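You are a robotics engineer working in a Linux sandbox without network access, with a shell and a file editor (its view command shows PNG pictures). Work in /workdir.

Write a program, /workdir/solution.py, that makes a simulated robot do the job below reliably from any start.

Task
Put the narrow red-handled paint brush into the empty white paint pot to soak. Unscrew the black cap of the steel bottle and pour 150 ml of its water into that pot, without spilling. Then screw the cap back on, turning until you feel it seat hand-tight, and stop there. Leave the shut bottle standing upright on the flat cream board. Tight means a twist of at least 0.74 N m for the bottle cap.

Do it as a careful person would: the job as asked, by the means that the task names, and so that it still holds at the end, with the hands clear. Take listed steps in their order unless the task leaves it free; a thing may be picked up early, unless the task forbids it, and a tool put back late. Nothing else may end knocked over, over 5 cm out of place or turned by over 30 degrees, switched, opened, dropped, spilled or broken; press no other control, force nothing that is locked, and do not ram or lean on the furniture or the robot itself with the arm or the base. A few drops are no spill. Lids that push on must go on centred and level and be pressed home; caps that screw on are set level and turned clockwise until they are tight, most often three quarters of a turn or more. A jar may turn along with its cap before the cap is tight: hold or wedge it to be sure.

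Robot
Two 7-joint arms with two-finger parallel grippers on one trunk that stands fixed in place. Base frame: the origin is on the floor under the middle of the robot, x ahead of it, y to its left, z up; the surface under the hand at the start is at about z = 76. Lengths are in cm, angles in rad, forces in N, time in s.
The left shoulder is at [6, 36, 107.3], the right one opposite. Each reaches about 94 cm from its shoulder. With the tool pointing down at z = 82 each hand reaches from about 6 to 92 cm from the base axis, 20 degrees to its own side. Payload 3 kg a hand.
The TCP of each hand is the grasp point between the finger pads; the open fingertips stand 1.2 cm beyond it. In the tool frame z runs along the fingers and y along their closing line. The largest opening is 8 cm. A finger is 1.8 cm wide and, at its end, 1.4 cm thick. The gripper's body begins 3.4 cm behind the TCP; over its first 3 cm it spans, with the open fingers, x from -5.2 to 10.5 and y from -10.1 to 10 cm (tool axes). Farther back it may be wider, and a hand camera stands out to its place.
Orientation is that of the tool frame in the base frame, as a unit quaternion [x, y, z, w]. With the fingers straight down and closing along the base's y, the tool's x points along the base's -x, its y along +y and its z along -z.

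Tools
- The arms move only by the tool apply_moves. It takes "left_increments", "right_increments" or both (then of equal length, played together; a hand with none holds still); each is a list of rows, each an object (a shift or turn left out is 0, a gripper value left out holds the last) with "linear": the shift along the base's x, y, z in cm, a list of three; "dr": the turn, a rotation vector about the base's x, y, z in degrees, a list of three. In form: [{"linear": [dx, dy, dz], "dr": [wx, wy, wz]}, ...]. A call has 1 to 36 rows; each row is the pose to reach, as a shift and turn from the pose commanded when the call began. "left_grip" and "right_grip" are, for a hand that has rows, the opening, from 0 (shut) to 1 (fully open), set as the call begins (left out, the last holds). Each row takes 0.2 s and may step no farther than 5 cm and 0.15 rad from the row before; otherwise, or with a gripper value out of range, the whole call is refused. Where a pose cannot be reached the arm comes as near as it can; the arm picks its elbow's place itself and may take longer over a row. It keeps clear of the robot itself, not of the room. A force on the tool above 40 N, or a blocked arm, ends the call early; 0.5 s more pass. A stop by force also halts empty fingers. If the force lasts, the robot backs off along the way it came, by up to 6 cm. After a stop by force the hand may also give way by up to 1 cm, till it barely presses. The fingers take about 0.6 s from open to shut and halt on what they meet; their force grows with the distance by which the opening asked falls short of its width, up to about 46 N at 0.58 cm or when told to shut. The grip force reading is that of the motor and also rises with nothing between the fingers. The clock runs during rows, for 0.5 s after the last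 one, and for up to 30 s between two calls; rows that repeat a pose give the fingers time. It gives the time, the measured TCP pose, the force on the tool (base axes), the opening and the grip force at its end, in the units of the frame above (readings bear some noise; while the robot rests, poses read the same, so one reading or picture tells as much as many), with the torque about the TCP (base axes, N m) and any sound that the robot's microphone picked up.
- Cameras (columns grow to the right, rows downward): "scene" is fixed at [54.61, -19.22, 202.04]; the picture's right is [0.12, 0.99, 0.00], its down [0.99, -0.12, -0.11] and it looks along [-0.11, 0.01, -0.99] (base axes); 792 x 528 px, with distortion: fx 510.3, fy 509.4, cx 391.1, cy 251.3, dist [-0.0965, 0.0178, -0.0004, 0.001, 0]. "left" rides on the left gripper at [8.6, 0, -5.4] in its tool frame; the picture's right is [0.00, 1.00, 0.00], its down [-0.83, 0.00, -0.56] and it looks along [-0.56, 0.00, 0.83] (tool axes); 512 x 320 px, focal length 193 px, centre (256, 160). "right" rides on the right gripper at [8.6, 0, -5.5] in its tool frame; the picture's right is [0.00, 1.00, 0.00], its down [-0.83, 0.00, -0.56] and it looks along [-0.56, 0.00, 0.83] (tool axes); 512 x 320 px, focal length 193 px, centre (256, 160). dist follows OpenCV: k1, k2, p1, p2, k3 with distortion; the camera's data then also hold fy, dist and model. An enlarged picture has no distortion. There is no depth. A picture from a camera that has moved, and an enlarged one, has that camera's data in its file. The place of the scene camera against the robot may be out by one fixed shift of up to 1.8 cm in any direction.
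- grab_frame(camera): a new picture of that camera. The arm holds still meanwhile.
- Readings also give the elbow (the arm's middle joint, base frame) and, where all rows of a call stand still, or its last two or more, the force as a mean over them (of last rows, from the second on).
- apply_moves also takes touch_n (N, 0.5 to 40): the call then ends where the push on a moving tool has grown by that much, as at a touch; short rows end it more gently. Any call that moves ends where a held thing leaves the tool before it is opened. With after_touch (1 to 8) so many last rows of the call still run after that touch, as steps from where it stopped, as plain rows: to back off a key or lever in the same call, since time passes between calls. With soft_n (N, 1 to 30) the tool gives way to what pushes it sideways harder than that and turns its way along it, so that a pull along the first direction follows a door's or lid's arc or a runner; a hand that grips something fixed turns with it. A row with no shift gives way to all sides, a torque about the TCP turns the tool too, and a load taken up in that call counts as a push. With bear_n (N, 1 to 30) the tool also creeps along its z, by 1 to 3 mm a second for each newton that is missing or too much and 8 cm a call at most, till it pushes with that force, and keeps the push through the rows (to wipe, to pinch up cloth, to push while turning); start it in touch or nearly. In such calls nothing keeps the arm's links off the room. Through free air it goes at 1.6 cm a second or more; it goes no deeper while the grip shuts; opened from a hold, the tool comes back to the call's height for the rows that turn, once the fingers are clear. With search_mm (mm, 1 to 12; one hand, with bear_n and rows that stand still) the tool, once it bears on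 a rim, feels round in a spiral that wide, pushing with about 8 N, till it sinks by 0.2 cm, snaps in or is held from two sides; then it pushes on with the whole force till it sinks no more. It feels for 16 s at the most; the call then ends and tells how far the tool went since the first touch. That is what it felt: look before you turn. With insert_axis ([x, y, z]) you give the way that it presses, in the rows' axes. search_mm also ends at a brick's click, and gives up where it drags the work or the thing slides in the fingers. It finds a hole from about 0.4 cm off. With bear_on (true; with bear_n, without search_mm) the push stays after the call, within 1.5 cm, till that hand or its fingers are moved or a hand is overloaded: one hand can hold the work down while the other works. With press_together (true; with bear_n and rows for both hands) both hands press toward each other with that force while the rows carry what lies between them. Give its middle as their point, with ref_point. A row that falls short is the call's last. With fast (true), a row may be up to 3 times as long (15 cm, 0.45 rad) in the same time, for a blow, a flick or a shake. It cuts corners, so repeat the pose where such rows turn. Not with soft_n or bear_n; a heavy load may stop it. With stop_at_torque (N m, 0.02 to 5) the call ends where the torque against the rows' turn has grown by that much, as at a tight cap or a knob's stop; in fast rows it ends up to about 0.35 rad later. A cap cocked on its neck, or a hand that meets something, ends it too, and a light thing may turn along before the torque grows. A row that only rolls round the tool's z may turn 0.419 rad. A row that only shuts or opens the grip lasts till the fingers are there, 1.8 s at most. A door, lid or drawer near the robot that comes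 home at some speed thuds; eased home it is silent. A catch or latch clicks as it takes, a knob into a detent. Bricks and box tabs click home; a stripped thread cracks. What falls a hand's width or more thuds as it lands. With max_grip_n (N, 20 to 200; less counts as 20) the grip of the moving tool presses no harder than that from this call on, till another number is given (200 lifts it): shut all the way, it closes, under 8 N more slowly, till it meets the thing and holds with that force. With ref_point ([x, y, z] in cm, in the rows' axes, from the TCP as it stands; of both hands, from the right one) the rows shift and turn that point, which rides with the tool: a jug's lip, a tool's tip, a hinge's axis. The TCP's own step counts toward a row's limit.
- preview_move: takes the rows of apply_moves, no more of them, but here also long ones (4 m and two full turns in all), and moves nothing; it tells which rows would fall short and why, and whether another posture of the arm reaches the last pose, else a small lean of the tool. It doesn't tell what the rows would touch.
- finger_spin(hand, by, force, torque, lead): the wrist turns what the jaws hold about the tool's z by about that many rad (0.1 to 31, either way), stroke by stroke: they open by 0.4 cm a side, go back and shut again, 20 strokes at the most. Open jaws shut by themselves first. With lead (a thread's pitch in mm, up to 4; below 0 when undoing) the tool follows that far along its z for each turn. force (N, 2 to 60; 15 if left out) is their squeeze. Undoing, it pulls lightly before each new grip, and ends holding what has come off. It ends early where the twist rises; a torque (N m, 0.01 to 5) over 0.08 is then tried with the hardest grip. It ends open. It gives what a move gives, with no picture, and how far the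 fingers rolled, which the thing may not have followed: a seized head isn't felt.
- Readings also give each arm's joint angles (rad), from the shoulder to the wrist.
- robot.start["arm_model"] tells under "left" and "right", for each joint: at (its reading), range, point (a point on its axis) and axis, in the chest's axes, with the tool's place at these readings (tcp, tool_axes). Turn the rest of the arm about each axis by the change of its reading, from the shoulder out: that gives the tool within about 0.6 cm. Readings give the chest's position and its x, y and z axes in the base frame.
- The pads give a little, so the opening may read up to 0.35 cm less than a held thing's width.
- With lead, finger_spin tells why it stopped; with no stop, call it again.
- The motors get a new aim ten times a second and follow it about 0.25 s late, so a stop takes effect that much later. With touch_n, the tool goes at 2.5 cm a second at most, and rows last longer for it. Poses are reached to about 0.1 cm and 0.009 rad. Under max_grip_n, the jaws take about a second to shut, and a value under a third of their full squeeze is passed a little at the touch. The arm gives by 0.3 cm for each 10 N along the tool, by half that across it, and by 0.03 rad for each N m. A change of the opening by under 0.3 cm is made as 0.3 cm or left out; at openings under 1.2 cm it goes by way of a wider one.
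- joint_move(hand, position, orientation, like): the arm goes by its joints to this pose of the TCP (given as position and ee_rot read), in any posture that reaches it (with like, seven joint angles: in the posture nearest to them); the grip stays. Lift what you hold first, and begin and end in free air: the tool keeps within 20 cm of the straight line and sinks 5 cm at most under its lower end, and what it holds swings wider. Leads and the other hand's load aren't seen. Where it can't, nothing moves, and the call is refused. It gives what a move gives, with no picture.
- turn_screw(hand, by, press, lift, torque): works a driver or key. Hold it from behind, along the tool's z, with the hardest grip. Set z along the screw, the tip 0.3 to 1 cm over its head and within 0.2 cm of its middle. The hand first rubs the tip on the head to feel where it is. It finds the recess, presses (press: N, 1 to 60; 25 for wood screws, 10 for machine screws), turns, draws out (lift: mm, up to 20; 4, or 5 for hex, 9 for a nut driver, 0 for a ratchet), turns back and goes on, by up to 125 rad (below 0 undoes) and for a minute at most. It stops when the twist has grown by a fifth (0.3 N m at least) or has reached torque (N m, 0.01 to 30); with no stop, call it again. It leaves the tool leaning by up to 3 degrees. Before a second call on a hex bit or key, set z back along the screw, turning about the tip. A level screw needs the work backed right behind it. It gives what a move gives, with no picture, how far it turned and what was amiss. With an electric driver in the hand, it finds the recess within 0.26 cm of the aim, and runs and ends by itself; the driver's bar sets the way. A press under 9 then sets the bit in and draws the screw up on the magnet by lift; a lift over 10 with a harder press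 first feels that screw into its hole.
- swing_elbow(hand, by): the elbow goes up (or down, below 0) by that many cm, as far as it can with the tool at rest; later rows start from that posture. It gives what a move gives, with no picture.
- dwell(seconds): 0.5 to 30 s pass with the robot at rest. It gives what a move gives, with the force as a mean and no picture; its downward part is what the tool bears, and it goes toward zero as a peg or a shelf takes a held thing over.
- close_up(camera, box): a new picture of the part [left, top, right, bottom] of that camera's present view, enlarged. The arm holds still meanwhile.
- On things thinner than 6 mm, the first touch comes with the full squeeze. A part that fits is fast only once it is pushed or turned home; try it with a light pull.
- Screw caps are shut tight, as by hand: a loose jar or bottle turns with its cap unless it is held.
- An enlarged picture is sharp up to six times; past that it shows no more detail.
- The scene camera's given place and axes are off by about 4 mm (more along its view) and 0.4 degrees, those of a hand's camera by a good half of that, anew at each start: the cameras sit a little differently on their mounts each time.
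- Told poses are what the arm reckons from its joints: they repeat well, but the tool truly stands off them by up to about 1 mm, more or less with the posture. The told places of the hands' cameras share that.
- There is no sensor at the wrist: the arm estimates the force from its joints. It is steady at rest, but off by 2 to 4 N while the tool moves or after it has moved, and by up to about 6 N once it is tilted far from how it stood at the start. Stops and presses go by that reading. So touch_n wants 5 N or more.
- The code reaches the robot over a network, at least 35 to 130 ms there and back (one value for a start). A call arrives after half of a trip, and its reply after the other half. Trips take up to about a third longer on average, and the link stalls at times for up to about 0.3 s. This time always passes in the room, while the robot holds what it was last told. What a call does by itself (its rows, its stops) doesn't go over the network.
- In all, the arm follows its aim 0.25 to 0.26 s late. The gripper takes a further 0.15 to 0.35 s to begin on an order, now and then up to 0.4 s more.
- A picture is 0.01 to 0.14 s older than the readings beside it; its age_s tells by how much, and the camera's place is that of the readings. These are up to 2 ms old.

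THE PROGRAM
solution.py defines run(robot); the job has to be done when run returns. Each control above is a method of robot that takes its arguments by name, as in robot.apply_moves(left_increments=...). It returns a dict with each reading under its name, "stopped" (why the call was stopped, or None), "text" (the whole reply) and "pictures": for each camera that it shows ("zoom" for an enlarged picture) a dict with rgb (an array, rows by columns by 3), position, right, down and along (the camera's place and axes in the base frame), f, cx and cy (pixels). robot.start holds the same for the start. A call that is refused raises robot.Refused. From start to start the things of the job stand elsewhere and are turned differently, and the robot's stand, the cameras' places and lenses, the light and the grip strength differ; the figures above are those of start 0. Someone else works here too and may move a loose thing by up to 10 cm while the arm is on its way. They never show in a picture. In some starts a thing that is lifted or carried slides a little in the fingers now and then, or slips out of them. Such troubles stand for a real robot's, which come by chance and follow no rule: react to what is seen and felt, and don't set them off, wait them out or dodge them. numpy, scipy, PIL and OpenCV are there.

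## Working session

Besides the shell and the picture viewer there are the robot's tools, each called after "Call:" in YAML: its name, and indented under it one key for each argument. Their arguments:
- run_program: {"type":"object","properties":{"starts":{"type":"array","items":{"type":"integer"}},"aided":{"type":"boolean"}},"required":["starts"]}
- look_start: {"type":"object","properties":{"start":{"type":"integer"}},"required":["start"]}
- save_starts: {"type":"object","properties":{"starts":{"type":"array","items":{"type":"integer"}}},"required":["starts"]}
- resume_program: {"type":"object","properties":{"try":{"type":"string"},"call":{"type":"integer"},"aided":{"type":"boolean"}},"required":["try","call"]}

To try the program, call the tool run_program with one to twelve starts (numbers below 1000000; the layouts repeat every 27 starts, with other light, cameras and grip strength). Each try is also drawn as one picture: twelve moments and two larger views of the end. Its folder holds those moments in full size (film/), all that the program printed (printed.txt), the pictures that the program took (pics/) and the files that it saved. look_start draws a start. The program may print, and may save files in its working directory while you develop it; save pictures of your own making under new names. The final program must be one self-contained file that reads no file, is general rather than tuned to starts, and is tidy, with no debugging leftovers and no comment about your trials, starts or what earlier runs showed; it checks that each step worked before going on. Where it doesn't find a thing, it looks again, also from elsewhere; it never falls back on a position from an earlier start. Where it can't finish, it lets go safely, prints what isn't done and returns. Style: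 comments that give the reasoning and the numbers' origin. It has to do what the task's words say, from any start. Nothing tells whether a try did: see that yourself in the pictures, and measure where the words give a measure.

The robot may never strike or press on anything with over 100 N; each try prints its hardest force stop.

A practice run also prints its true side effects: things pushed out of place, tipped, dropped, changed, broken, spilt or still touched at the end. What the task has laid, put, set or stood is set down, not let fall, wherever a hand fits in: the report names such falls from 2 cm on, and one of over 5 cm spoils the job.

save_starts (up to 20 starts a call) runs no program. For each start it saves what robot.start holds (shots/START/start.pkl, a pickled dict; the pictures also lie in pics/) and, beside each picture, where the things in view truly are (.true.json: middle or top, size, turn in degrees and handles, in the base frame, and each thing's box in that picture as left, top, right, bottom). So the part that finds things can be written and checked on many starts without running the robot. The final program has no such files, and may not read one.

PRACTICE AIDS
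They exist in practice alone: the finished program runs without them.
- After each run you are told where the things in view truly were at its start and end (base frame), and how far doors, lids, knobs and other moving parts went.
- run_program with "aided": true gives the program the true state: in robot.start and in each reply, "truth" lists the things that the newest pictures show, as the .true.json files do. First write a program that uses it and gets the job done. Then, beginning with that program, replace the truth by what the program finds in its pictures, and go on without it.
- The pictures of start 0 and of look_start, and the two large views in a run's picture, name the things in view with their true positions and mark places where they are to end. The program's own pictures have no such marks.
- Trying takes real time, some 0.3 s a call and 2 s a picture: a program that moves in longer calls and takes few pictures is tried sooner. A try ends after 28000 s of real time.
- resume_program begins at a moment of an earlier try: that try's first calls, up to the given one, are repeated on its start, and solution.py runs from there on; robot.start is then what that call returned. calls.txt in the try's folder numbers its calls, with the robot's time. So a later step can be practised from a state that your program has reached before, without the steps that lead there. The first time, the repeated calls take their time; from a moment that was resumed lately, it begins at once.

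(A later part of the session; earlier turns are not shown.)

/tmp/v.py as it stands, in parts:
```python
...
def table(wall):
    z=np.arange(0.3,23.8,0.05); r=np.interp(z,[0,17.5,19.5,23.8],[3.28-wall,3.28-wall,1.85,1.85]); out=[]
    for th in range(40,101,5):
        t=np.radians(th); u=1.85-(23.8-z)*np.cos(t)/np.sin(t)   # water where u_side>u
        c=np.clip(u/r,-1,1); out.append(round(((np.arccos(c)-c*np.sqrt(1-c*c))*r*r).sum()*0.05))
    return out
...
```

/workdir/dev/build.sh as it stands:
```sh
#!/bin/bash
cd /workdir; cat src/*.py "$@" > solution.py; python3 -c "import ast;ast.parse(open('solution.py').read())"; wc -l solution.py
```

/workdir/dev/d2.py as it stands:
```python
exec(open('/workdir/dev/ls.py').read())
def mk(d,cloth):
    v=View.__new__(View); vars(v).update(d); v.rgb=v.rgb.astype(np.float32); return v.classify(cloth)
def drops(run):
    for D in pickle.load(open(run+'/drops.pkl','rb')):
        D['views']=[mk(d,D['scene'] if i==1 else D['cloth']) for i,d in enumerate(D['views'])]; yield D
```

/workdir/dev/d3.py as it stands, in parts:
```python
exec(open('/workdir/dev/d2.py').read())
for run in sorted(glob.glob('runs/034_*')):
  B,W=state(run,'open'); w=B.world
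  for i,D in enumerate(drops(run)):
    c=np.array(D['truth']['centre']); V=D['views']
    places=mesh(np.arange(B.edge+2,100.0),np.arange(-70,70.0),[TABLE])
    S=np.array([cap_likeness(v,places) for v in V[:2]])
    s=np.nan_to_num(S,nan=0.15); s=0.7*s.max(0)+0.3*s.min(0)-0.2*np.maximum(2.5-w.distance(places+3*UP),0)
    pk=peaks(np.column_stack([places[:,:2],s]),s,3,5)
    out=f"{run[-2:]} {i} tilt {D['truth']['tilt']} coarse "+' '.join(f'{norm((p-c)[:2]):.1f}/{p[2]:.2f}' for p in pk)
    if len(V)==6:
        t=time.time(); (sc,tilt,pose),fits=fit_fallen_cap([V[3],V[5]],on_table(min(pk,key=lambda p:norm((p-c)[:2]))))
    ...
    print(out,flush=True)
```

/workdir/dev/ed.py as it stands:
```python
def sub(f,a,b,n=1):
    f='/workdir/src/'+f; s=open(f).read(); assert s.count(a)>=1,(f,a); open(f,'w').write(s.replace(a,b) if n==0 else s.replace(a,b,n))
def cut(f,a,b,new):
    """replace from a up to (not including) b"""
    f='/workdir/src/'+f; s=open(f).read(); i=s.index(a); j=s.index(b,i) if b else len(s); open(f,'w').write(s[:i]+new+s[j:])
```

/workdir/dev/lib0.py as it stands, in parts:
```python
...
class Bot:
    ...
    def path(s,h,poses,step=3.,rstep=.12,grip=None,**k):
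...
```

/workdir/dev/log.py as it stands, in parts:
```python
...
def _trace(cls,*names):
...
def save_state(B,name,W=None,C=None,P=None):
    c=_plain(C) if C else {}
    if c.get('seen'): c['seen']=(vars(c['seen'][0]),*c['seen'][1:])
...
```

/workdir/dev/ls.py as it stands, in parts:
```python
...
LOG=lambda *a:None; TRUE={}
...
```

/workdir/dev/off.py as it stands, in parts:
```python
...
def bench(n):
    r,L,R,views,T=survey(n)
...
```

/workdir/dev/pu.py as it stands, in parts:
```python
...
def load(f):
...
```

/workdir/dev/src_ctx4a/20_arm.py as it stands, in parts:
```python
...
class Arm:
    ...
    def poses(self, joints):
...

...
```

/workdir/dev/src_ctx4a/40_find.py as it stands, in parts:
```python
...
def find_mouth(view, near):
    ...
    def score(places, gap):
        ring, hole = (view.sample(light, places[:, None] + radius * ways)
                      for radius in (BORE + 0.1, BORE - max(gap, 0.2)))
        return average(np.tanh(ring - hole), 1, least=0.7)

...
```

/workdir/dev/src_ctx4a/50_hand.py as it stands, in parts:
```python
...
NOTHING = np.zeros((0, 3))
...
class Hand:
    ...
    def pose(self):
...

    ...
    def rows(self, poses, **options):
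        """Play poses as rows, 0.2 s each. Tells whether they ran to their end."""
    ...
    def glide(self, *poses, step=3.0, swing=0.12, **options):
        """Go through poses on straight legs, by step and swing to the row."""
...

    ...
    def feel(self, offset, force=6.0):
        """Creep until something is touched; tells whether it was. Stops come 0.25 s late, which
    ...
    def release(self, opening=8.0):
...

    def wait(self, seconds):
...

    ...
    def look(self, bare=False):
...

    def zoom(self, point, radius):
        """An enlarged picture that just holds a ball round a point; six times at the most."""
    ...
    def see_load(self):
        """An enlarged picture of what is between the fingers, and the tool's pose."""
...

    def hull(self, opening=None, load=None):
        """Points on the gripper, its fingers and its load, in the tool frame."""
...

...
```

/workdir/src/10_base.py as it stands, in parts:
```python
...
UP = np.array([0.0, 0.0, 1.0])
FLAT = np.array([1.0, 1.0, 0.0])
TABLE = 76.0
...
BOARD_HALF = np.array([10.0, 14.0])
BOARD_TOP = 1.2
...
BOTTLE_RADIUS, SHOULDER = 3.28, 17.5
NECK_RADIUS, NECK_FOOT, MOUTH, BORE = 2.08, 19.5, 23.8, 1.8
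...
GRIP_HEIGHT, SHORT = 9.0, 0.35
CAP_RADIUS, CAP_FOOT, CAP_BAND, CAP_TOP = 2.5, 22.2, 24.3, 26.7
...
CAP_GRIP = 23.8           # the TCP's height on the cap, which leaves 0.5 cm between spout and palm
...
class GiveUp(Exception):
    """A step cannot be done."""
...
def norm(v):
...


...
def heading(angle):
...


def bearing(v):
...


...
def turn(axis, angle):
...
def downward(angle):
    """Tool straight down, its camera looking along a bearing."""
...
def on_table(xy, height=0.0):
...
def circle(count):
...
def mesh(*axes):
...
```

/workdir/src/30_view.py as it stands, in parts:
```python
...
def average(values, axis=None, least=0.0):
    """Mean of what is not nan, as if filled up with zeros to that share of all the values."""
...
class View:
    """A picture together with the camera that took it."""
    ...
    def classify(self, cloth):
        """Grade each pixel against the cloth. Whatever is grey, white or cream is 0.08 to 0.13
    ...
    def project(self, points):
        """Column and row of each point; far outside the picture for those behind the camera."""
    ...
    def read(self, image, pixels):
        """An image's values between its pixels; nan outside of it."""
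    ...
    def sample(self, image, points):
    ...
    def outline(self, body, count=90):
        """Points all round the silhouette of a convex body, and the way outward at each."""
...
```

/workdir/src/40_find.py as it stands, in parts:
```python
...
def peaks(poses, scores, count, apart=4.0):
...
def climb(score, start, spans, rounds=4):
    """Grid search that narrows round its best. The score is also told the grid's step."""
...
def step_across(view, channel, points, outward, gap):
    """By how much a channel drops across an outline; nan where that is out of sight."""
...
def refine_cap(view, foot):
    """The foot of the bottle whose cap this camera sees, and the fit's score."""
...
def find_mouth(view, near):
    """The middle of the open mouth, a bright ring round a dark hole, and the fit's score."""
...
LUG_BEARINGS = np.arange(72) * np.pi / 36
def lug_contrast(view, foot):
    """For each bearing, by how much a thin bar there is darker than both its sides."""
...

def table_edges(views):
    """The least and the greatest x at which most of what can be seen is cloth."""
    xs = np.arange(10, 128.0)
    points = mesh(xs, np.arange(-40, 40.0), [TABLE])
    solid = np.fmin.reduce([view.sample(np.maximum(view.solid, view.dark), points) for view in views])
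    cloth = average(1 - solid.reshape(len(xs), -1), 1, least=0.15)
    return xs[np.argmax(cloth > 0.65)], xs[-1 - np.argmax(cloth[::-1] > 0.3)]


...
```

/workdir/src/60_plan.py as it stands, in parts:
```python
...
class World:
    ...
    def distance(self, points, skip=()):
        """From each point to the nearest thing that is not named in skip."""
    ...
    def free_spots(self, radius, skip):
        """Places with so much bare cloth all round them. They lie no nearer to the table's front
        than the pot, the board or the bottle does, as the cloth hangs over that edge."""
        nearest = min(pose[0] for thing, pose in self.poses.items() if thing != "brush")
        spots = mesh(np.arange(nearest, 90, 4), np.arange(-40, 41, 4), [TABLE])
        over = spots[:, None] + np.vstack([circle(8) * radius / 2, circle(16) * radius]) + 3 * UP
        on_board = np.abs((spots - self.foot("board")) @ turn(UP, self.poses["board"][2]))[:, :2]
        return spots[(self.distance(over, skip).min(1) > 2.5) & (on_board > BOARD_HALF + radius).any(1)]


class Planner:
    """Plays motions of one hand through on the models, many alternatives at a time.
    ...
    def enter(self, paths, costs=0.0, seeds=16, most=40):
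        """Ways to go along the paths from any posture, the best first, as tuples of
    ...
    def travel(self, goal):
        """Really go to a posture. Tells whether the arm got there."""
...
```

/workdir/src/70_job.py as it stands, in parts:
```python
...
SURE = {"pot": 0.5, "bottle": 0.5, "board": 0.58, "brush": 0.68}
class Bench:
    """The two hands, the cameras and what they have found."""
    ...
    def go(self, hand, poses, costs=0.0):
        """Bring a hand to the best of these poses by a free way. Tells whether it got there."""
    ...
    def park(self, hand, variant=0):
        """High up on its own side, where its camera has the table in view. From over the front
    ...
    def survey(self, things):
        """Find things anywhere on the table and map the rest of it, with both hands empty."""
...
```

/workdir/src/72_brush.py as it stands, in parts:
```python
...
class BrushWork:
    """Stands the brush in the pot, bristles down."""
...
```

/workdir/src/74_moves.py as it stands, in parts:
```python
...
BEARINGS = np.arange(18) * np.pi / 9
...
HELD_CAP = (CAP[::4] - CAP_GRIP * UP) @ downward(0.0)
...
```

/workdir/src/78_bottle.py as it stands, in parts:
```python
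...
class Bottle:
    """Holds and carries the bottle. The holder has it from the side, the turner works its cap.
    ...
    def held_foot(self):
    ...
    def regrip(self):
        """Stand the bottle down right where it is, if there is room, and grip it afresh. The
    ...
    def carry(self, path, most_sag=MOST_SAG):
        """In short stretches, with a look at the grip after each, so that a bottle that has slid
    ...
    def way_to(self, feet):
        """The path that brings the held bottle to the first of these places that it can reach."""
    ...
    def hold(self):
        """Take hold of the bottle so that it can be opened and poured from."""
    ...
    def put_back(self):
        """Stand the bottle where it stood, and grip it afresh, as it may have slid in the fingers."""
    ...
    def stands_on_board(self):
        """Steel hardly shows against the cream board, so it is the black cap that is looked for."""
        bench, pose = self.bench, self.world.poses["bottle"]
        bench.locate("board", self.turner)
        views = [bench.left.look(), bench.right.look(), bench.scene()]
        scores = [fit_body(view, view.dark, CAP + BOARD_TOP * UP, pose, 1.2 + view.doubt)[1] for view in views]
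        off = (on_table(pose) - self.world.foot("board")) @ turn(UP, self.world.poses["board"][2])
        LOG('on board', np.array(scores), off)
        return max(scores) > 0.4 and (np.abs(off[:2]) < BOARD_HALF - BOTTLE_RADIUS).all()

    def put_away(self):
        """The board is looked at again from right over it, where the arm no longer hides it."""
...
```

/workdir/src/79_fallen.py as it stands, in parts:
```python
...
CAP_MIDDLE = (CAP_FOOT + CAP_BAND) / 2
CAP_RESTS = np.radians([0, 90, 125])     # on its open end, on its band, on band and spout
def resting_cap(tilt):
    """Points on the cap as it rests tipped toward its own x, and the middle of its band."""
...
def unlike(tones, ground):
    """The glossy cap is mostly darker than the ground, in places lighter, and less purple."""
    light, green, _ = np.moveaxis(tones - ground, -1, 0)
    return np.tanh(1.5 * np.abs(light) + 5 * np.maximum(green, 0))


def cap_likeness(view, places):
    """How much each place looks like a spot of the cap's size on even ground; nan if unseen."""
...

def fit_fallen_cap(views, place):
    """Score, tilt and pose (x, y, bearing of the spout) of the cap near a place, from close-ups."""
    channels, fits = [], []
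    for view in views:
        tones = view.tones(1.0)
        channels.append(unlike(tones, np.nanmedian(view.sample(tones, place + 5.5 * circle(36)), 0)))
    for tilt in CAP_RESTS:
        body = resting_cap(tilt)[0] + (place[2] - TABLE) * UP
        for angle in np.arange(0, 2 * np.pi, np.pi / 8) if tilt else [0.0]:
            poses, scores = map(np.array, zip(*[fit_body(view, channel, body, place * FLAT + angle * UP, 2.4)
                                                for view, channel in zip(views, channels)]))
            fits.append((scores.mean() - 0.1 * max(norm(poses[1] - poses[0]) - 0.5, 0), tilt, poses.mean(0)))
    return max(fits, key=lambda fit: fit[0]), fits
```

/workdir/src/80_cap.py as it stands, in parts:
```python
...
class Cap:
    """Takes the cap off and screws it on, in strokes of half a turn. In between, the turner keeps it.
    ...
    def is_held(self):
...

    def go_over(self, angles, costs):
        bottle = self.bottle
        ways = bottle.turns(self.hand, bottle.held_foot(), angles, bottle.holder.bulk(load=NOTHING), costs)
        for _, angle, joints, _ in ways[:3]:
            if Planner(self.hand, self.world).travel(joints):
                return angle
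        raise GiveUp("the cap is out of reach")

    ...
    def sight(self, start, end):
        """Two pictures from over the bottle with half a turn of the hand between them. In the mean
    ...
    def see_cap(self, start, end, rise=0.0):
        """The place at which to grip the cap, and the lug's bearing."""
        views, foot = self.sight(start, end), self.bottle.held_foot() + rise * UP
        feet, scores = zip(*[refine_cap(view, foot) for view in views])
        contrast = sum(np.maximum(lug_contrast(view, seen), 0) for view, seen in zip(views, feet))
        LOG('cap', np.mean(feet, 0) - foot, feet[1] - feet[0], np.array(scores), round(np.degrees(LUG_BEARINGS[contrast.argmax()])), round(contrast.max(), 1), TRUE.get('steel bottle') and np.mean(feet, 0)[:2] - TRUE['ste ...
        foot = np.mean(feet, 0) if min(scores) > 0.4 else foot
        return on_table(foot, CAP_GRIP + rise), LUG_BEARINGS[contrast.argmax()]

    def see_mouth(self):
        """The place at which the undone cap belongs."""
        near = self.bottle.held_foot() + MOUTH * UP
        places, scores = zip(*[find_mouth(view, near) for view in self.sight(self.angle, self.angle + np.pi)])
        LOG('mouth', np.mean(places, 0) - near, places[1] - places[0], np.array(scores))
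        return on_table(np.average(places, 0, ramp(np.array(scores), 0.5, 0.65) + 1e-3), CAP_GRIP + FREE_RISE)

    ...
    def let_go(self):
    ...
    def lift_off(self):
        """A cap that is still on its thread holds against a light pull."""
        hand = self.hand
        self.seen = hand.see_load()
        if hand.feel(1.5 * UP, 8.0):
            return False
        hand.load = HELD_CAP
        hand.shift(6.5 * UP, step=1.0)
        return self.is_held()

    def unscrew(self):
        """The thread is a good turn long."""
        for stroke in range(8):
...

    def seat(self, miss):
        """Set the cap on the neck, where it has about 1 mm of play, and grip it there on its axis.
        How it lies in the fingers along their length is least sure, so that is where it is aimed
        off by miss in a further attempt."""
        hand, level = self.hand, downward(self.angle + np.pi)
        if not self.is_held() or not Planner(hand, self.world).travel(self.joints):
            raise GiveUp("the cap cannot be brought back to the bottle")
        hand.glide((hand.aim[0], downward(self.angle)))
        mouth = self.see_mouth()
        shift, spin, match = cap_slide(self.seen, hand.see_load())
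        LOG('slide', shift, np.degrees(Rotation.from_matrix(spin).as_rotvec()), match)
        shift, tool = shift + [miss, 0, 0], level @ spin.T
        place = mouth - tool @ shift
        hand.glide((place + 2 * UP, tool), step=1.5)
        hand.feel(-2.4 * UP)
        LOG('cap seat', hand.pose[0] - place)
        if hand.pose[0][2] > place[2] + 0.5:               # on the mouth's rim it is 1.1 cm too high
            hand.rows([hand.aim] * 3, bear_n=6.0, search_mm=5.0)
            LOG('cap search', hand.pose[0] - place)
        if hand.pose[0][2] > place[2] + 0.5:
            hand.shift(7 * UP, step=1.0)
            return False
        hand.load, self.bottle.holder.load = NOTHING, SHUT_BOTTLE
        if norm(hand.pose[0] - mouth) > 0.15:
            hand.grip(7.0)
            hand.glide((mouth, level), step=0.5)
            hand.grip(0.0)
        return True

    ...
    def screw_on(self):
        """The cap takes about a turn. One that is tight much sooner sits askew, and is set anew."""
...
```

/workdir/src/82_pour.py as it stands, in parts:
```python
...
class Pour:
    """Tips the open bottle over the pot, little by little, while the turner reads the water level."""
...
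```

```bash
cd /workdir; python3 - <<'E'
exec(open('/workdir/dev/ed.py').read())
cut('79_fallen.py','def fit_fallen_cap',None,'''def fit_fallen_cap(views, place):
    """Score, tilt and pose (x, y, bearing of the spout) of the cap near a place, from close-ups."""
    channels, fits = [], []
    for view in views:
        tones = view.tones(1.0)
        channels.append(unlike(tones, np.nanmedian(view.sample(tones, place + 5.5 * circle(36)), 0)))
    for tilt in CAP_RESTS:
        for angle in np.arange(24) * np.pi / 12 if tilt else [0.0]:
            body = place + resting_cap(tilt)[0] @ turn(UP, -angle)
            outlines = [view.outline(body, 48) for view in views]

            def score(shifts, gap):
                return sum(average(step_across(view, channel, points + shifts[:, None], outward, max(gap, 0.4)), 1)
                           for view, channel, (points, outward) in zip(views, channels, outlines)) / len(views)

            shift, value = climb(score, np.zeros(3), [3, 3, 0])
            fits.append((value, tilt, (place + shift) * FLAT + angle * UP))
    return max(fits, key=lambda fit: fit[0]), fits


''')
E
python3 dev/d3.py | cut -d'|' -f2 | sort | uniq
```

```text
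 0.37 0 [0.02 0.02] 0 [0.37 0.34 0.36] 0.6s
 0.37 0 [0.05 0.2 ] 0 [0.37 0.32 0.34] 0.6s
 0.38 0 [-0.02 -0.13] 0 [0.38 0.35 0.36] 0.7s
 0.39 0 [0.04 0.06] 0 [0.39 0.34 0.37] 0.5s
 0.41 0 [ 0.03 -0.03] 0 [0.41 0.35 0.38] 0.3s
 0.41 0 [-0.   -0.09] 0 [0.41 0.35 0.38] 0.7s
 0.42 0 [ 0.18 -0.14] 0 [0.42 0.39 0.38] 0.7s
 0.42 0 [-0.02 -0.02] 0 [0.42 0.36 0.37] 0.4s
 0.42 0 [-0.05  0.03] 0 [0.42 0.36 0.39] 0.3s
 0.42 0 [-0.15 -0.01] 0 [0.42 0.4  0.41] 0.7s
 0.43 0 [-0.13 -0.13] 0 [0.43 0.36 0.4 ] 0.7s
 0.43 0 [-0.14 -0.02] 0 [0.43 0.39 0.41] 0.7s
 0.43 0 [0.1  0.13] 0 [0.43 0.33 0.37] 0.7s
 0.44 0 [ 0.07 -0.08] 0 [0.44 0.39 0.4 ] 0.7s
 0.44 0 [-0.   -0.08] 0 [0.44 0.42 0.42] 0.6s
 0.44 0 [0.13 0.28] 0 [0.44 0.37 0.39] 0.6s
 0.45 0 [ 0.01 -0.01] 0 [0.45 0.4  0.39] 0.4s
 0.45 0 [-0.02 -0.11] 0 [0.45 0.41 0.41] 0.7s
 0.45 0 [-0.03 -0.12] 0 [0.45 0.39 0.43] 0.7s
 0.45 0 [0.03 0.28] 0 [0.45 0.37 0.4 ] 0.6s
 0.46 0 [ 0.02 -0.07] 0 [0.46 0.38 0.41] 0.3s
 0.46 0 [ 0.04 -0.08] 0 [0.46 0.41 0.42] 0.5s
 0.47 0 [ 0.05 -0.1 ] 0 [0.47 0.42 0.43] 0.4s
 0.47 0 [-0.03 -0.08] 0 [0.47 0.42 0.42] 0.7s
 0.47 0 [0.16 0.26] 0 [0.47 0.39 0.41] 0.6s
 0.49 0 [0.12 0.3 ] 0 [0.49 0.39 0.42] 0.6s
 0.50 125 [-0.76 -0.22] 60 [0.35 0.44 0.5 ] 0.5s
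 0.52 0 [ 0.04 -0.06] 0 [0.52 0.43 0.46] 0.7s
 0.53 125 [ 0.6  -0.56] 165 [0.36 0.42 0.53] 0.6s
 0.54 125 [-1.67  0.22] 0 [0.37 0.4  0.54] 0.6s
65 6 tilt 0 coarse 0.6/0.72 20.3/0.41 76.6/0.40
65 8 tilt 0 coarse 1.3/0.71 20.1/0.41 76.4/0.40
72 3 tilt 0 coarse 0.8/0.76 20.7/0.37 42.8/0.34
```

```bash
cd /workdir; cat > dev/d4.py <<'E'
exec(open('/workdir/dev/d2.py').read())
import inspect
src=open('src/79_fallen.py').read()
data=[(D['truth'],D['views']) for run in sorted(glob.glob('runs/034_*')) for D in drops(run) if len(D['views'])==6]
data=[d for i,d in enumerate(data) if d[0]['tilt'] or i%2]
for gap in (0.12,0.2):
  for a,b in((1.5,5),(1.0,8),(2.5,5)):
    exec(src.replace('max(gap, 0.4)',f'max(gap, {gap})').replace('1.5 * np.abs(light) + 5 *',f'{a} * np.abs(light) + {b} *'))
    R=[]
    for t,V in data:
        c=np.array(t['centre']); (sc,tilt,pose),fits=fit_fallen_cap([V[3],V[5]],on_table(c+[0.8,-0.6,0]))
        s=np.array([max(f[0] for f in fits if f[1]==r) for r in CAP_RESTS]); k=2 if t['tilt'] else 0
        R.append((k,s[k],s[k]/np.delete(s,k).max(),np.degrees(pose[2])))
    R=np.array(R); u=R[R[:,0]==0]; l=R[R[:,0]==2]
    print(gap,a,b,'up',u[:,1].min().round(2),u[:,2].min().round(2),u[:,2].mean().round(2),'lying',l[:,1],l[:,2],l[:,3],flush=True)
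E
python3 dev/d4.py
```

```text
0.12 1.5 5 up 0.2 1.34 1.53 lying [0.32 0.27 0.26] [1.43 1.56 1.29] [ 45.   0. 165.]
0.12 1.0 8 up 0.26 1.57 1.69 lying [0.36 0.28 0.28] [1.45 1.43 1.29] [ 45.   0. 165.]
0.12 2.5 5 up 0.1 0.97 1.16 lying [0.26 0.22 0.2 ] [1.31 1.44 1.32] [ 90.   0. 165.]
0.2 1.5 5 up 0.26 1.2 1.33 lying [0.41 0.38 0.37] [1.34 1.43 1.31] [ 45.   0. 165.]
0.2 1.0 8 up 0.33 1.39 1.46 lying [0.47 0.41 0.41] [1.36 1.4  1.28] [ 45.   0. 165.]
0.2 2.5 5 up 0.14 0.86 0.99 lying [0.35 0.31 0.28] [1.3  1.33 1.25] [ 90.   0. 165.]
```

```bash
cd /workdir; cat > dev/d5.py <<'E'
exec(open('/workdir/dev/ls.py').read())
import json,os
from PIL import Image
for run in sorted(glob.glob('runs/03[23]_*')):
    if not os.path.exists(run+'/poured.pkl'): continue
    S=pickle.load(open(run+'/poured.pkl','rb')); pot=S['world']['poses']['pot']; t=S['w']['turner'][0]; on=False; P=[]; turned=None
    for l in open(run+'/log.txt'):
        if l.startswith('STATE open'): on=True
        if l.startswith('mouth'): on=False
        if l.startswith('turned'): turned=l.split()[1][:4]
        m=re.match(r'#\d+ \w+ t\S+ R\d+ (\w) (\[.*?\])',l)
        if m and m[1]==t:
            p=eval(m[2])
            if on: P.append(p)
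            else: P=P or []; last=p
            if not on and not len(P): first=p
    P=np.array([first]+P); D=np.vstack([np.linspace(a,b,max(int(norm(b-a)),1),endpoint=False) for a,b in zip(P,P[1:])])
    d=norm((D-pot)[:,:2])
    print(run[5:],t,'len',len(D),'over pot %.2f'%(d<7.5).mean(),'near %.2f'%(d<12).mean(),'min x-edge %.0f'%(D[:,0].min()-S['edge']),'zmax %.0f'%D[:,2].max(),'turned',turned)
E
python3 dev/d5.py
```

```text
032_start48 l len 93 over pot 0.22 near 0.44 min x-edge 18 zmax 111 turned 6.16
032_start50 l len 57 over pot 0.00 near 0.00 min x-edge 28 zmax 109 turned 6.32
032_start51 l len 108 over pot 0.29 near 0.46 min x-edge 28 zmax 110 turned 6.30
032_start52 l len 104 over pot 0.12 near 0.41 min x-edge 43 zmax 111 turned 6.26
032_start53 l len 105 over pot 0.00 near 0.30 min x-edge 31 zmax 109 turned 6.22
032_start54 l len 57 over pot 0.00 near 0.07 min x-edge 8 zmax 109 turned 6.26
032_start56 l len 86 over pot 0.33 near 0.56 min x-edge 7 zmax 109 turned 6.29
032_start57 l len 94 over pot 0.32 near 0.53 min x-edge 18 zmax 110 turned 6.29
032_start59 l len 97 over pot 0.13 near 0.42 min x-edge 31 zmax 109 turned 6.26
032_start60 l len 79 over pot 0.35 near 0.65 min x-edge 13 zmax 113 turned 6.32
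033_start52 l len 92 over pot 0.08 near 0.46 min x-edge 41 zmax 111 turned 6.28
033_start58 l len 29 over pot 0.00 near 0.00 min x-edge 10 zmax 113 turned 6.24
033_start61 l len 79 over pot 0.38 near 0.59 min x-edge 4 zmax 109 turned 6.31
033_start62 l len 67 over pot 0.34 near 0.67 min x-edge 25 zmax 109 turned 6.25
033_start64 l len 105 over pot 0.28 near 0.47 min x-edge 22 zmax 111 turned 6.39
033_start65 l len 57 over pot 0.00 near 0.28 min x-edge 15 zmax 111 turned 6.29
033_start66 l len 112 over pot 0.06 near 0.35 min x-edge 10 zmax 109 turned 6.17
033_start67 l len 62 over pot 0.00 near 0.00 min x-edge 34 zmax 109 turned 6.32
033_start68 l len 119 over pot 0.00 near 0.00 min x-edge 23 zmax 109 turned 6.23
033_start69 l len 103 over pot 0.29 near 0.50 min x-edge 4 zmax 112 turned 6.35
033_start70 l len 84 over pot 0.00 near 0.00 min x-edge 24 zmax 110 turned None
033_start72 r len 50 over pot 0.00 near 0.34 min x-edge 14 zmax 110 turned 6.20
```

```bash
cd /workdir; python3 - <<'E'
exec(open('/workdir/dev/ed.py').read())
sub('79_fallen.py','1.5 * np.abs(light) + 5 *','np.abs(light) + 8 *')
sub('79_fallen.py','max(gap, 0.4)','max(gap, 0.2)')
cut('79_fallen.py','    return max(fits, key',None,'''    return max(fits, key=lambda fit: fit[0])


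# For either bearing of the camera, how far the tool can lean toward the spout and away from it
# with the gripper 0.6 cm off the table. From one to the other, the cap turns by 82 degrees.
CAP_LEANS = {0.0: (0.92, 0.5), np.pi: (0.5, 0.92)}
RIGHTS_ITSELF = 0.75      # the cap is wider than high: from this tilt it falls onto its open end
LYING_CAP = mesh([-3.5, 3.5], [-2.5, 2.5], [-3.0, 3.0])


def cap_grip_path(place, angle, tilt, lean, camera):
    """Straight down to the grip across the band of a cap whose spout points along that bearing."""
    tool = turn(UP, angle) @ turn([0, 1, 0], lean) @ downward(camera)
    grip = place + resting_cap(tilt)[1] - (CAP_GRIP - CAP_MIDDLE) * tool[:, 2]
    return [(grip + height * UP, tool) for height in (10, 2, 0)]


class FallenCap:
    """Fetches the cap from the table. If it lies on its side, it is first stood up."""

    def __init__(self, bottle):
        self.bottle, self.bench, self.world, self.hand = bottle, bottle.bench, bottle.world, bottle.turner

    def begin(self, paths, costs=0.0):
        """Go to the start of the best of these paths. Gives its index, or None."""
        planner = Planner(self.hand, self.world, hull=self.hand.hull(7.0, NOTHING), margin=0.5)
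        ways = planner.enter(paths, costs, seeds=10) if paths else []
        return next((index for _, index, joints, _ in ways[:3] if Planner(self.hand, self.world).travel(joints)), None)

    def likely_places(self, variant):
        """What was on the table from the start is not the cap."""
        self.bench.park(self.hand, variant)
        places = mesh(np.arange(self.bench.edge + 2, 100.0), np.arange(-70, 70.0), [TABLE])
        scores = np.nan_to_num([cap_likeness(look(), places) for look in (self.hand.look, self.bench.scene)], nan=0.15)
        known = np.maximum(2.5 - self.world.distance(places + 3 * UP), 0)
        scores = 0.7 * scores.max(0) + 0.3 * scores.min(0) - 0.2 * known
        LOG('likely', [(p[:2], round(p[2], 2)) for p in peaks(np.column_stack([places[:, :2], scores]), scores, 3, 6)], TRUE.get('bottle cap'))
        return [place + self.world.is_on_board(place) * BOARD_TOP * UP for place in peaks(places, scores, 2, apart=6)]

    def inspect(self, place):
        """Place, bearing (of the lug if it is upright) and tilt of the cap that is seen there from
        two sides, or None."""
        options = mesh([11, 18, 27], BEARINGS[::2])
        paths = [[(place + height * UP, downward(angle + share * np.pi)) for share in (0, 0.5, 1)]
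                 for height, angle in options]
        index = self.begin(paths, 0.1 * options[:, 0])
        if index is None:
            return None
        first = self.hand.zoom(place + 2 * UP, 7.0)
        self.hand.glide(*paths[index][1:], swing=0.4)
        views = first, self.hand.zoom(place + 2 * UP, 7.0)
        score, tilt, place, angle = fit_fallen_cap(views, place)
        if not tilt:
            foot, angle = sight_cap(views, place - CAP_FOOT * UP)
            place = foot + CAP_FOOT * UP
        LOG('inspect', round(score, 2), place, np.degrees([tilt, angle]), TRUE.get('bottle cap'))
        return (place, angle, tilt) if score > 0.22 else None

    def reach_for(self, place, angle, tilt):
        """Close the fingers on the cap and lift. Gives the grip's lean and camera, or None."""
        if tilt:
            options = [(3 * (1 - share), share * CAP_LEANS[camera][0], camera)
                       for share in (1, 0.5, 0) for camera in CAP_LEANS]
        else:
            options = [(abs(off), 0.0, off + camera) for off in np.linspace(-1.05, 1.05, 7) for camera in CAP_LEANS]
        paths = [cap_grip_path(place, angle, tilt, *option[1:]) for option in options]
        index = self.begin(paths, np.array(options)[:, 0])
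        if index is None:
            return None
        above, near, grip = paths[index]
        self.hand.grip(7.0)
        self.hand.glide(near, step=1.5)
        self.hand.glide(grip, step=0.3, touch_n=8.0)
        self.hand.grip(0.0)
        self.hand.load = LYING_CAP if tilt else HELD_CAP
        self.hand.glide(above, step=1.5)
        return options[index][1:]

    def spots_for(self, hand):
        """Free places away from the bottle, those first that this hand reaches with ease."""
        spots = self.world.free_spots(7.0, ())
        spots = spots[norm(spots - self.bottle.held_foot()) > 18]
        return spots[np.argsort(norm(spots - on_table(hand.arm.shoulder + [48, -12 * hand.arm.side, 0])))][:24:3]

    def stand_up(self, tilt, lean, camera):
        rest = max(tilt - lean - CAP_LEANS[camera][1], RIGHTS_ITSELF)
        paths = [cap_grip_path(spot, angle, rest, lean - tilt + rest, camera)
                 for spot in self.spots_for(self.hand) for angle in BEARINGS[::2]]
        index = self.begin(paths)
        if index is None:
            raise GiveUp("there is no room to stand the fallen cap up")
        above, near, down = paths[index]
        self.hand.glide(near, step=1.5)
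        self.hand.glide(down, step=0.3, touch_n=8.0)
        self.hand.release(7.0)
        self.hand.glide(above, step=1.5)

    def fetch(self):
        """A cap that is not seen or not reached may lie by the bottle, which is then moved aside."""
        bottle, hand, aside = self.bottle, self.hand, False
        for attempt in range(8):
            seen = next(filter(None, map(self.inspect, self.likely_places(attempt))), None)
            grip = seen and self.reach_for(*seen)
            if grip and seen[2] and hand.width > CAP_RADIUS:
                self.stand_up(seen[2], *grip)
            elif grip and abs(hand.width - 2 * CAP_RADIUS) < 0.25:
                if aside:
                    bottle.put_back()
                return
            elif grip:
                hand.feel((hand.width > 1.0) * -10 * UP)
                hand.release()
            elif not aside:
                self.bench.park(hand)
                path = bottle.way_to(self.spots_for(bottle.holder))
                aside = bool(path)
                if path and not (bottle.carry(path[:-1]) and bottle.regrip()):
                    break
        raise GiveUp("the cap has fallen and cannot be fetched")


''')
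sub('79_fallen.py','fits.append((value, tilt, (place + shift) * FLAT + angle * UP))','fits.append((value, tilt, place + shift, angle))')
sub('79_fallen.py','Score, tilt and pose (x, y, bearing of the spout) of the cap near a place, from close-ups.','Score, tilt, place and bearing of the spout of the cap near a place, from close-ups.')
sub('60_plan.py','''        on_board = np.abs((spots - self.foot("board")) @ turn(UP, self.poses["board"][2]))[:, :2]
        return spots[(self.distance(over, skip).min(1) > 2.5) & (on_board > BOARD_HALF + radius).any(1)]
''','''        return spots[(self.distance(over, skip).min(1) > 2.5) & ~self.is_on_board(spots, radius)]

    def is_on_board(self, places, more=0.0):
        off = (places - self.foot("board")) @ turn(UP, self.poses["board"][2])
        return (np.abs(off[..., :2]) < BOARD_HALF + more).all(-1)
''')
sub('78_bottle.py','''        off = (on_table(pose) - self.world.foot("board")) @ turn(UP, self.world.poses["board"][2])
        LOG('on board', np.array(scores), off)
        return max(scores) > 0.4 and (np.abs(off[:2]) < BOARD_HALF - BOTTLE_RADIUS).all()''','''        LOG('on board', np.array(scores), pose - self.world.poses["board"])
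        return max(scores) > 0.4 and self.world.is_on_board(on_table(pose), -BOTTLE_RADIUS)''')
sub('40_find.py','''def table_edges(''','''def sight_cap(views, near):
    """The foot of the bottle under the cap and the lug's bearing, from two opposite close-ups."""
    feet, scores = zip(*[refine_cap(view, near) for view in views])
    contrast = sum(np.maximum(lug_contrast(view, foot), 0) for view, foot in zip(views, feet))
    LOG('cap', np.mean(feet, 0) - near, feet[1] - feet[0], np.array(scores), round(np.degrees(LUG_BEARINGS[contrast.argmax()])), round(contrast.max(), 1), TRUE.get('steel bottle') and np.mean(feet, 0)[:2] - TRUE['steel bottle']['centre'][:2])
    return np.mean(feet, 0) if min(scores) > 0.4 else near, LUG_BEARINGS[contrast.argmax()]


def table_edges(''')
cut('80_cap.py','        views, foot = self.sight(start, end)','    def see_mouth','''        foot, lug = sight_cap(self.sight(start, end), self.bottle.held_foot() + rise * UP)
        return on_table(foot, CAP_GRIP + rise), lug

''')
E
cat > dev/d6.py <<'E'
exec(open('/workdir/dev/ls.py').read())
import json,os
from PIL import Image
def pic(f):
    d=json.load(open(f[:-3]+'json')); d['rgb']=np.array(Image.open(f).convert('RGB')); return View(d)
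R=[]
for run in sorted(glob.glob('runs/033_*'))[::2]:
    S=pickle.load(open(run+'/open.pkl','rb')); p,t=S['w']['stand']; foot=on_table(p+SHORT*t[:,2]); out=[]
    for f in sorted(glob.glob(run+'/pics/*zoom.png')):
        v=pic(f); top=foot+CAP_BAND*UP; u=v.project(top)
        if abs(v.eye[2]-114.2)<2.5 and abs(norm((v.eye-foot)[:2])-8.6)<1 and norm(u-v.size/2)<60:
            out.append('%.2f/%.2f'%(find_mouth(v,foot+MOUTH*UP)[1],refine_cap(v,foot+0.3*UP)[1]))
    print(run[-2:],*out)
E
python3 dev/d6.py
```

```text
52 0.73/0.46 0.44/0.37 0.65/0.47 0.44/0.51 0.48/0.63 0.54/0.73 0.73/0.37 0.71/0.43 0.58/0.51 0.48/0.46
61 0.56/0.59 0.48/0.56 0.42/0.77 0.48/0.71 0.60/0.68 0.54/0.64 0.92/0.38 0.83/0.39 0.60/0.78 0.58/0.84
64 0.54/0.44 0.46/0.40 0.54/0.48 0.56/0.50 0.44/0.84 0.54/0.61 0.85/0.39 0.90/0.42 0.48/0.49 0.56/0.50
66 0.58/0.60 0.40/0.67 0.58/0.90 0.56/0.76 0.48/0.73 0.52/0.67 0.85/0.40 0.88/0.38 0.44/0.68 0.40/0.91
68 0.62/0.60 0.46/0.64 0.48/0.82 0.54/0.79 0.48/0.71 0.54/0.66 0.77/0.29 0.77/0.39 0.50/0.79 0.40/0.81
70 0.58/0.56 0.40/0.40 0.48/0.48 0.52/0.47 0.52/0.67 0.54/0.69 0.73/0.34 0.90/0.41
```

```bash
cd /workdir; cat > dev/d6.py <<'E'
exec(open('/workdir/dev/ls.py').read())
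import json,os
from PIL import Image
def pic(f):
    d=json.load(open(f[:-3]+'json')); d['rgb']=np.array(Image.open(f).convert('RGB')); return View(d)
R=[];ims=[]
for run in sorted(glob.glob('runs/03[23]_*')):
    if not os.path.exists(run+'/open.pkl'): continue
    S=pickle.load(open(run+'/open.pkl','rb')); p,t=S['w']['stand']; foot=on_table(p+SHORT*t[:,2]); out=[]; H=[h for h in S['hands'] if h['name']==S['w']['turner']][0]
    for f in sorted(glob.glob(run+'/pics/*zoom.png')):
        v=pic(f); top=foot+CAP_BAND*UP; u=v.project(top)
        if abs(v.eye[2]-114.2)<2.5 and abs(norm((v.eye-foot)[:2])-8.6)<1 and norm(u-v.size/2)<60:
            v.classify(H['cloth']); ang=bearing(v.eye-foot)
            side=(foot+NECK_RADIUS*heading(ang+np.linspace(-1,1,15))[:,None]+np.linspace(22.4,23.4,5)[:,None]*UP).reshape(-1,3)
            ring=foot+24.0*UP+2.35*circle(36)
            pl=find_mouth(v,foot+MOUTH*UP)[0]
            out.append('%.1f/%.1f/%.1f'%(np.median(v.sample(v.light,side)),np.median(v.sample(v.light,ring)),np.median(v.sample(v.light,pl+1.93*circle(36)))))
            if len(out) in(1,7): ims.append(cv2.resize(v.rgb[:,96:416].astype(np.uint8),(150,150)))
    print(run[-2:],*out[:1],*out[4:9])
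ims=ims[:32]; cv2.imwrite('dev/v.png',np.vstack([np.hstack(ims[i:i+8]) for i in range(0,32,8)])[...,::-1])
E
python3 dev/d6.py
```

```text
48 -1.1/-0.9/-0.5 -1.0/-1.0/-1.0 -0.8/-0.9/-0.8 0.2/0.2/0.3 0.3/0.4/0.3 -1.1/-1.0/-1.0
50 -1.1/-0.8/-0.7 -0.6/-0.8/-0.5 -0.8/-0.7/-0.3 0.3/0.5/0.4 0.3/0.2/0.4 -0.9/-0.8/-0.4
51 -1.1/-0.9/-0.8 -0.6/-0.6/-0.3 -1.0/-0.9/-0.8 0.3/0.3/0.5 0.2/0.2/0.4 -1.0/-0.8/-0.2
52 -1.4/-1.0/-1.0 -0.9/-0.9/-0.3 -1.2/-1.0/-0.6 0.1/0.2/0.2 0.2/0.1/0.5 -1.2/-1.0/-0.6
53 -1.1/-0.9/-0.9 -0.7/-0.7/-0.4 -0.9/-0.8/-0.5 0.1/0.4/0.4 0.2/0.3/0.4 -1.1/-0.8/-0.5
54 -0.9/-0.8/-0.8 -0.8/-0.9/-0.0 -1.3/-0.9/-1.0 0.1/0.1/0.2 0.3/0.2/0.2 -1.5/-1.0/-1.1
56 -0.7/-0.5/-0.2 -0.9/-0.6/-0.1 -0.8/-0.8/-0.7 0.3/0.0/0.4 0.3/0.3/0.4 -1.0/-0.8/-0.8
57 -0.9/-0.6/-0.6 -0.8/-0.6/-0.3 -0.8/-0.8/-0.9 0.1/0.2/0.3 0.3/0.2/0.3 -0.9/-0.8/-0.9
58 -1.1/-0.8/-0.2 -0.5/-0.6/-0.0 -0.8/-0.7/-0.1
59 -1.0/-0.6/-0.8 -0.6/-0.6/-0.1 -0.9/-0.6/-0.7 0.1/0.4/0.4 0.4/0.3/0.4 -0.8/-0.5/-0.6
60 -1.3/-0.8/-0.6 -0.9/-0.8/-0.5 -1.3/-1.0/-0.5 0.2/0.3/0.3 0.2/0.2/0.2 -1.1/-0.4/-0.5
52 -1.3/-0.8/-0.9 -0.9/-1.0/-0.3 -1.2/-1.1/-0.5 0.1/0.2/0.6 0.2/0.1/0.3 -1.2/-1.0/-0.8
58 -1.0/-0.9/-0.3 -0.6/-0.9/-0.6 -0.9/-1.0/-0.9 0.1/0.2/0.2 0.2/0.1/0.3 -1.1/-1.0/-0.9
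61 -1.4/-0.9/-0.9 -0.7/-0.7/-0.4 -1.0/-0.9/-0.9 0.1/-0.1/0.2 0.2/0.1/0.2 -1.2/-1.0/-0.9
62 -1.1/-0.8/-0.4 -0.9/-0.8/-0.5 -1.0/-0.7/-0.5 0.0/0.0/0.2 0.1/0.0/0.4 -1.0/-0.6/-0.5
64 -1.1/-0.9/-0.3 -0.6/-0.7/-0.3 -1.0/-0.8/-0.1 0.2/0.4/0.4 0.4/0.3/0.4 -1.0/-0.8/-0.5
65 -1.0/-0.7/-0.8 -0.6/-0.5/-0.3 -0.8/-0.6/-0.6 0.3/0.5/0.6 0.3/0.2/0.4 -0.8/-0.6/-0.6
66 -1.2/-0.9/-0.9 -1.1/-0.9/-0.4 -1.0/-0.7/-0.9 -0.0/-0.1/0.2 0.3/0.3/0.4 -1.0/-0.8/-0.9
67 -1.2/-0.7/-0.6 -0.8/-0.9/-0.1 -1.0/-0.9/-0.7 0.1/0.2/0.3 0.2/0.0/0.1 -1.0/-0.9/-0.7
68 -1.0/-0.8/-0.7 -0.6/-0.7/-0.3 -0.5/-0.7/-0.8 0.1/0.4/0.4 0.3/0.2/0.4 -0.7/-0.7/-0.8
69 -0.7/-0.8/-0.8 -0.7/-0.8/-0.4 -0.9/-1.0/-0.9 0.1/0.2/0.2 0.2/0.0/0.2 -1.1/-1.0/-0.9
70 -1.2/-0.6/-0.5 -0.8/-0.9/-0.3 -1.1/-1.0/-1.1 0.1/0.2/0.2 0.2/0.1/0.3
72 -0.6/-0.7/-0.6 -0.8/-0.8/-0.8 -0.8/-0.7/-0.5 0.2/0.1/0.4 0.2/0.1/0.3 -1.0/-0.8/-0.5
```

View /workdir/dev/v.png

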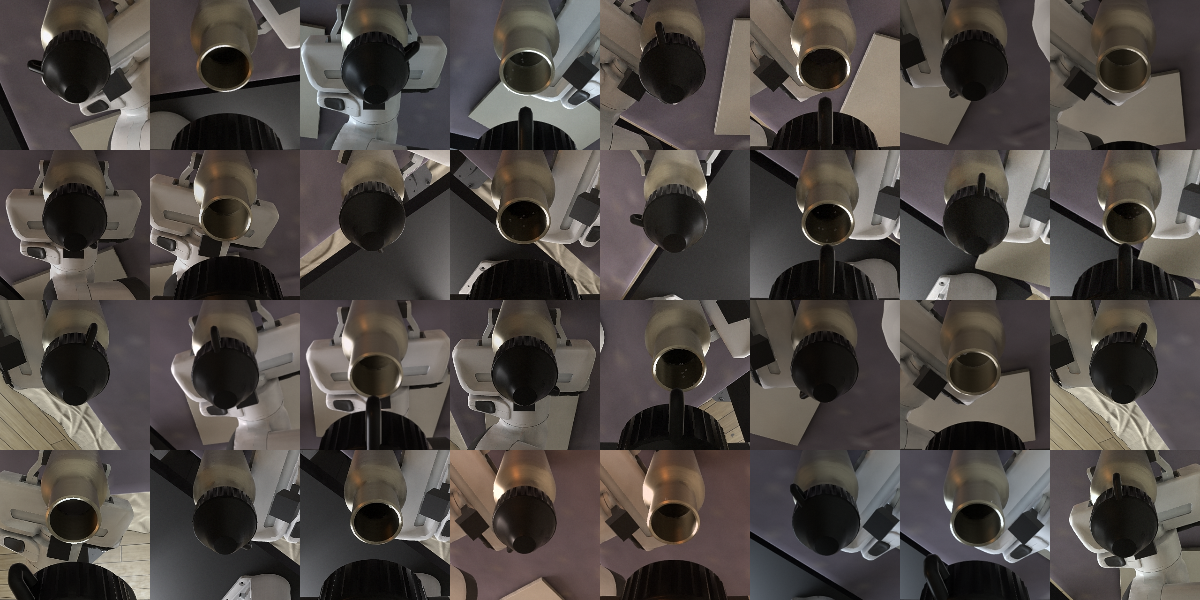

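```bash
cd /workdir; python3 - <<'E'
exec(open('/workdir/dev/ed.py').read())
sub('80_cap.py','''    def go_over(self, angles, costs):''','''    def is_off(self):
        """Seen from over the bottle, the bare neck is as light as the cloth; the cap is much darker."""
        top = self.bottle.held_foot() + (MOUTH - 0.9) * UP
        view = self.hand.zoom(top, 5.5)
        side = top + NECK_RADIUS * heading(bearing(view.eye - top) + np.linspace(-1, 1, 15))
        LOG('is off', average(view.sample(view.light, side)))
        return average(view.sample(view.light, side)) > -0.28

    def go_over(self, angles, costs):''')
sub('80_cap.py','''        hand.shift(6.5 * UP, step=1.0)
        return self.is_held()
''','''        hand.shift(6.5 * UP, step=1.0)
        if not self.is_held():
            self.let_go()
        return self.is_held() or self.is_off()
''')
sub('80_cap.py','''    def seat(self, miss):''','''    def bring_back(self):
        """Bring the cap over the bottle, and give the place at which it belongs. Should it have
        slipped out of the fingers, it lies on the table or, right here, on the neck."""
        hand = self.hand
        for _ in range(5):
            if not Planner(hand, self.world).travel(self.joints):
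                break
            hand.glide((hand.aim[0], downward(self.angle)))
            mouth = self.see_mouth()
            if self.is_held():
                return mouth
            hand.release()
            if self.is_off():
                FallenCap(self.bottle).fetch()
                self.seen = hand.see_load()
            else:
                self.unscrew()
        raise GiveUp("the cap cannot be brought back to the bottle")

    def seat(self, miss):''')
cut('80_cap.py','''        hand, level = self.hand, downward(self.angle + np.pi)''','''        shift, spin, match''','''        hand, mouth, level = self.hand, self.bring_back(), downward(self.angle + np.pi)
''')
sub('80_cap.py','''        if hand.pose[0][2] > place[2] + 0.5:               # on the mouth's rim it is 1.1 cm too high
            hand.rows([hand.aim] * 3, bear_n=6.0, search_mm=5.0)
            LOG('cap search', hand.pose[0] - place)
        if hand.pose[0][2] > place[2] + 0.5:
''','''        if hand.pose[0][2] > place[2] + 0.5 and self.is_held():     # the rim holds it 1.1 cm higher
            hand.rows([hand.aim] * 3, bear_n=6.0, search_mm=5.0)
            LOG('cap search', hand.pose[0] - place)
        if hand.pose[0][2] > place[2] + 0.5 or not self.is_held():
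''')
E
cat > dev/d7.py <<'E'
# dry: brush, hold, unscrew, then forced drops from tilted poses + recovery, then screw on and put away
def run(robot):
  try:
    B=Bench(robot); W=Bottle(B); C=Cap(W); P=Pour(W); B.survey(list(SURE)); BrushWork(B).run(); W.hold(); C.unscrew()
    save_state(B,'open',W,C,P); H=W.turner; w=B.world; rnd=np.random.default_rng(int(w.poses['pot'][0]*1000))
    for i in range(3):
        spots=w.free_spots(4.0,()); hb=W.held_foot()
        spots=spots[(norm(spots-hb)>(12,12,8)[i])&(norm(spots-hb)<(40,40,18)[i])&(spots[:,0]>B.edge+14)&((spots[:,1]-hb[1])*H.arm.side>-3)&(norm(spots-w.foot('pot'))>15)]
        for s in spots[rnd.permutation(len(spots))[:6]]:
            lean=(1.5,1.5,0.3)[i]
            if B.go(H,[(s+rnd.uniform(14,30)*UP,downward(a)@turn([0,1,0],lean*sg)) for a in rnd.uniform(-3.1,3.1,12) for sg in(-1,1)]): break
        at=H.pose[0]; H.grip(7.0); H.wait(2); H.grip(0.0); LOG('DROP',i,at,TRUE['bottle cap'])
        if i<2:
            H.release(); FallenCap(W).fetch(); C.seen=H.see_load(); LOG('FETCHED')
    C.screw_on(); W.put_away(); print('ok')
  except Exception as e:
    import traceback; LOG(traceback.format_exc()); print('EXC',repr(e))
_trace(FallenCap,'begin','reach_for','stand_up')
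E
dev/build.sh dev/log.py dev/d7.py
```

```text
2535 solution.py
```

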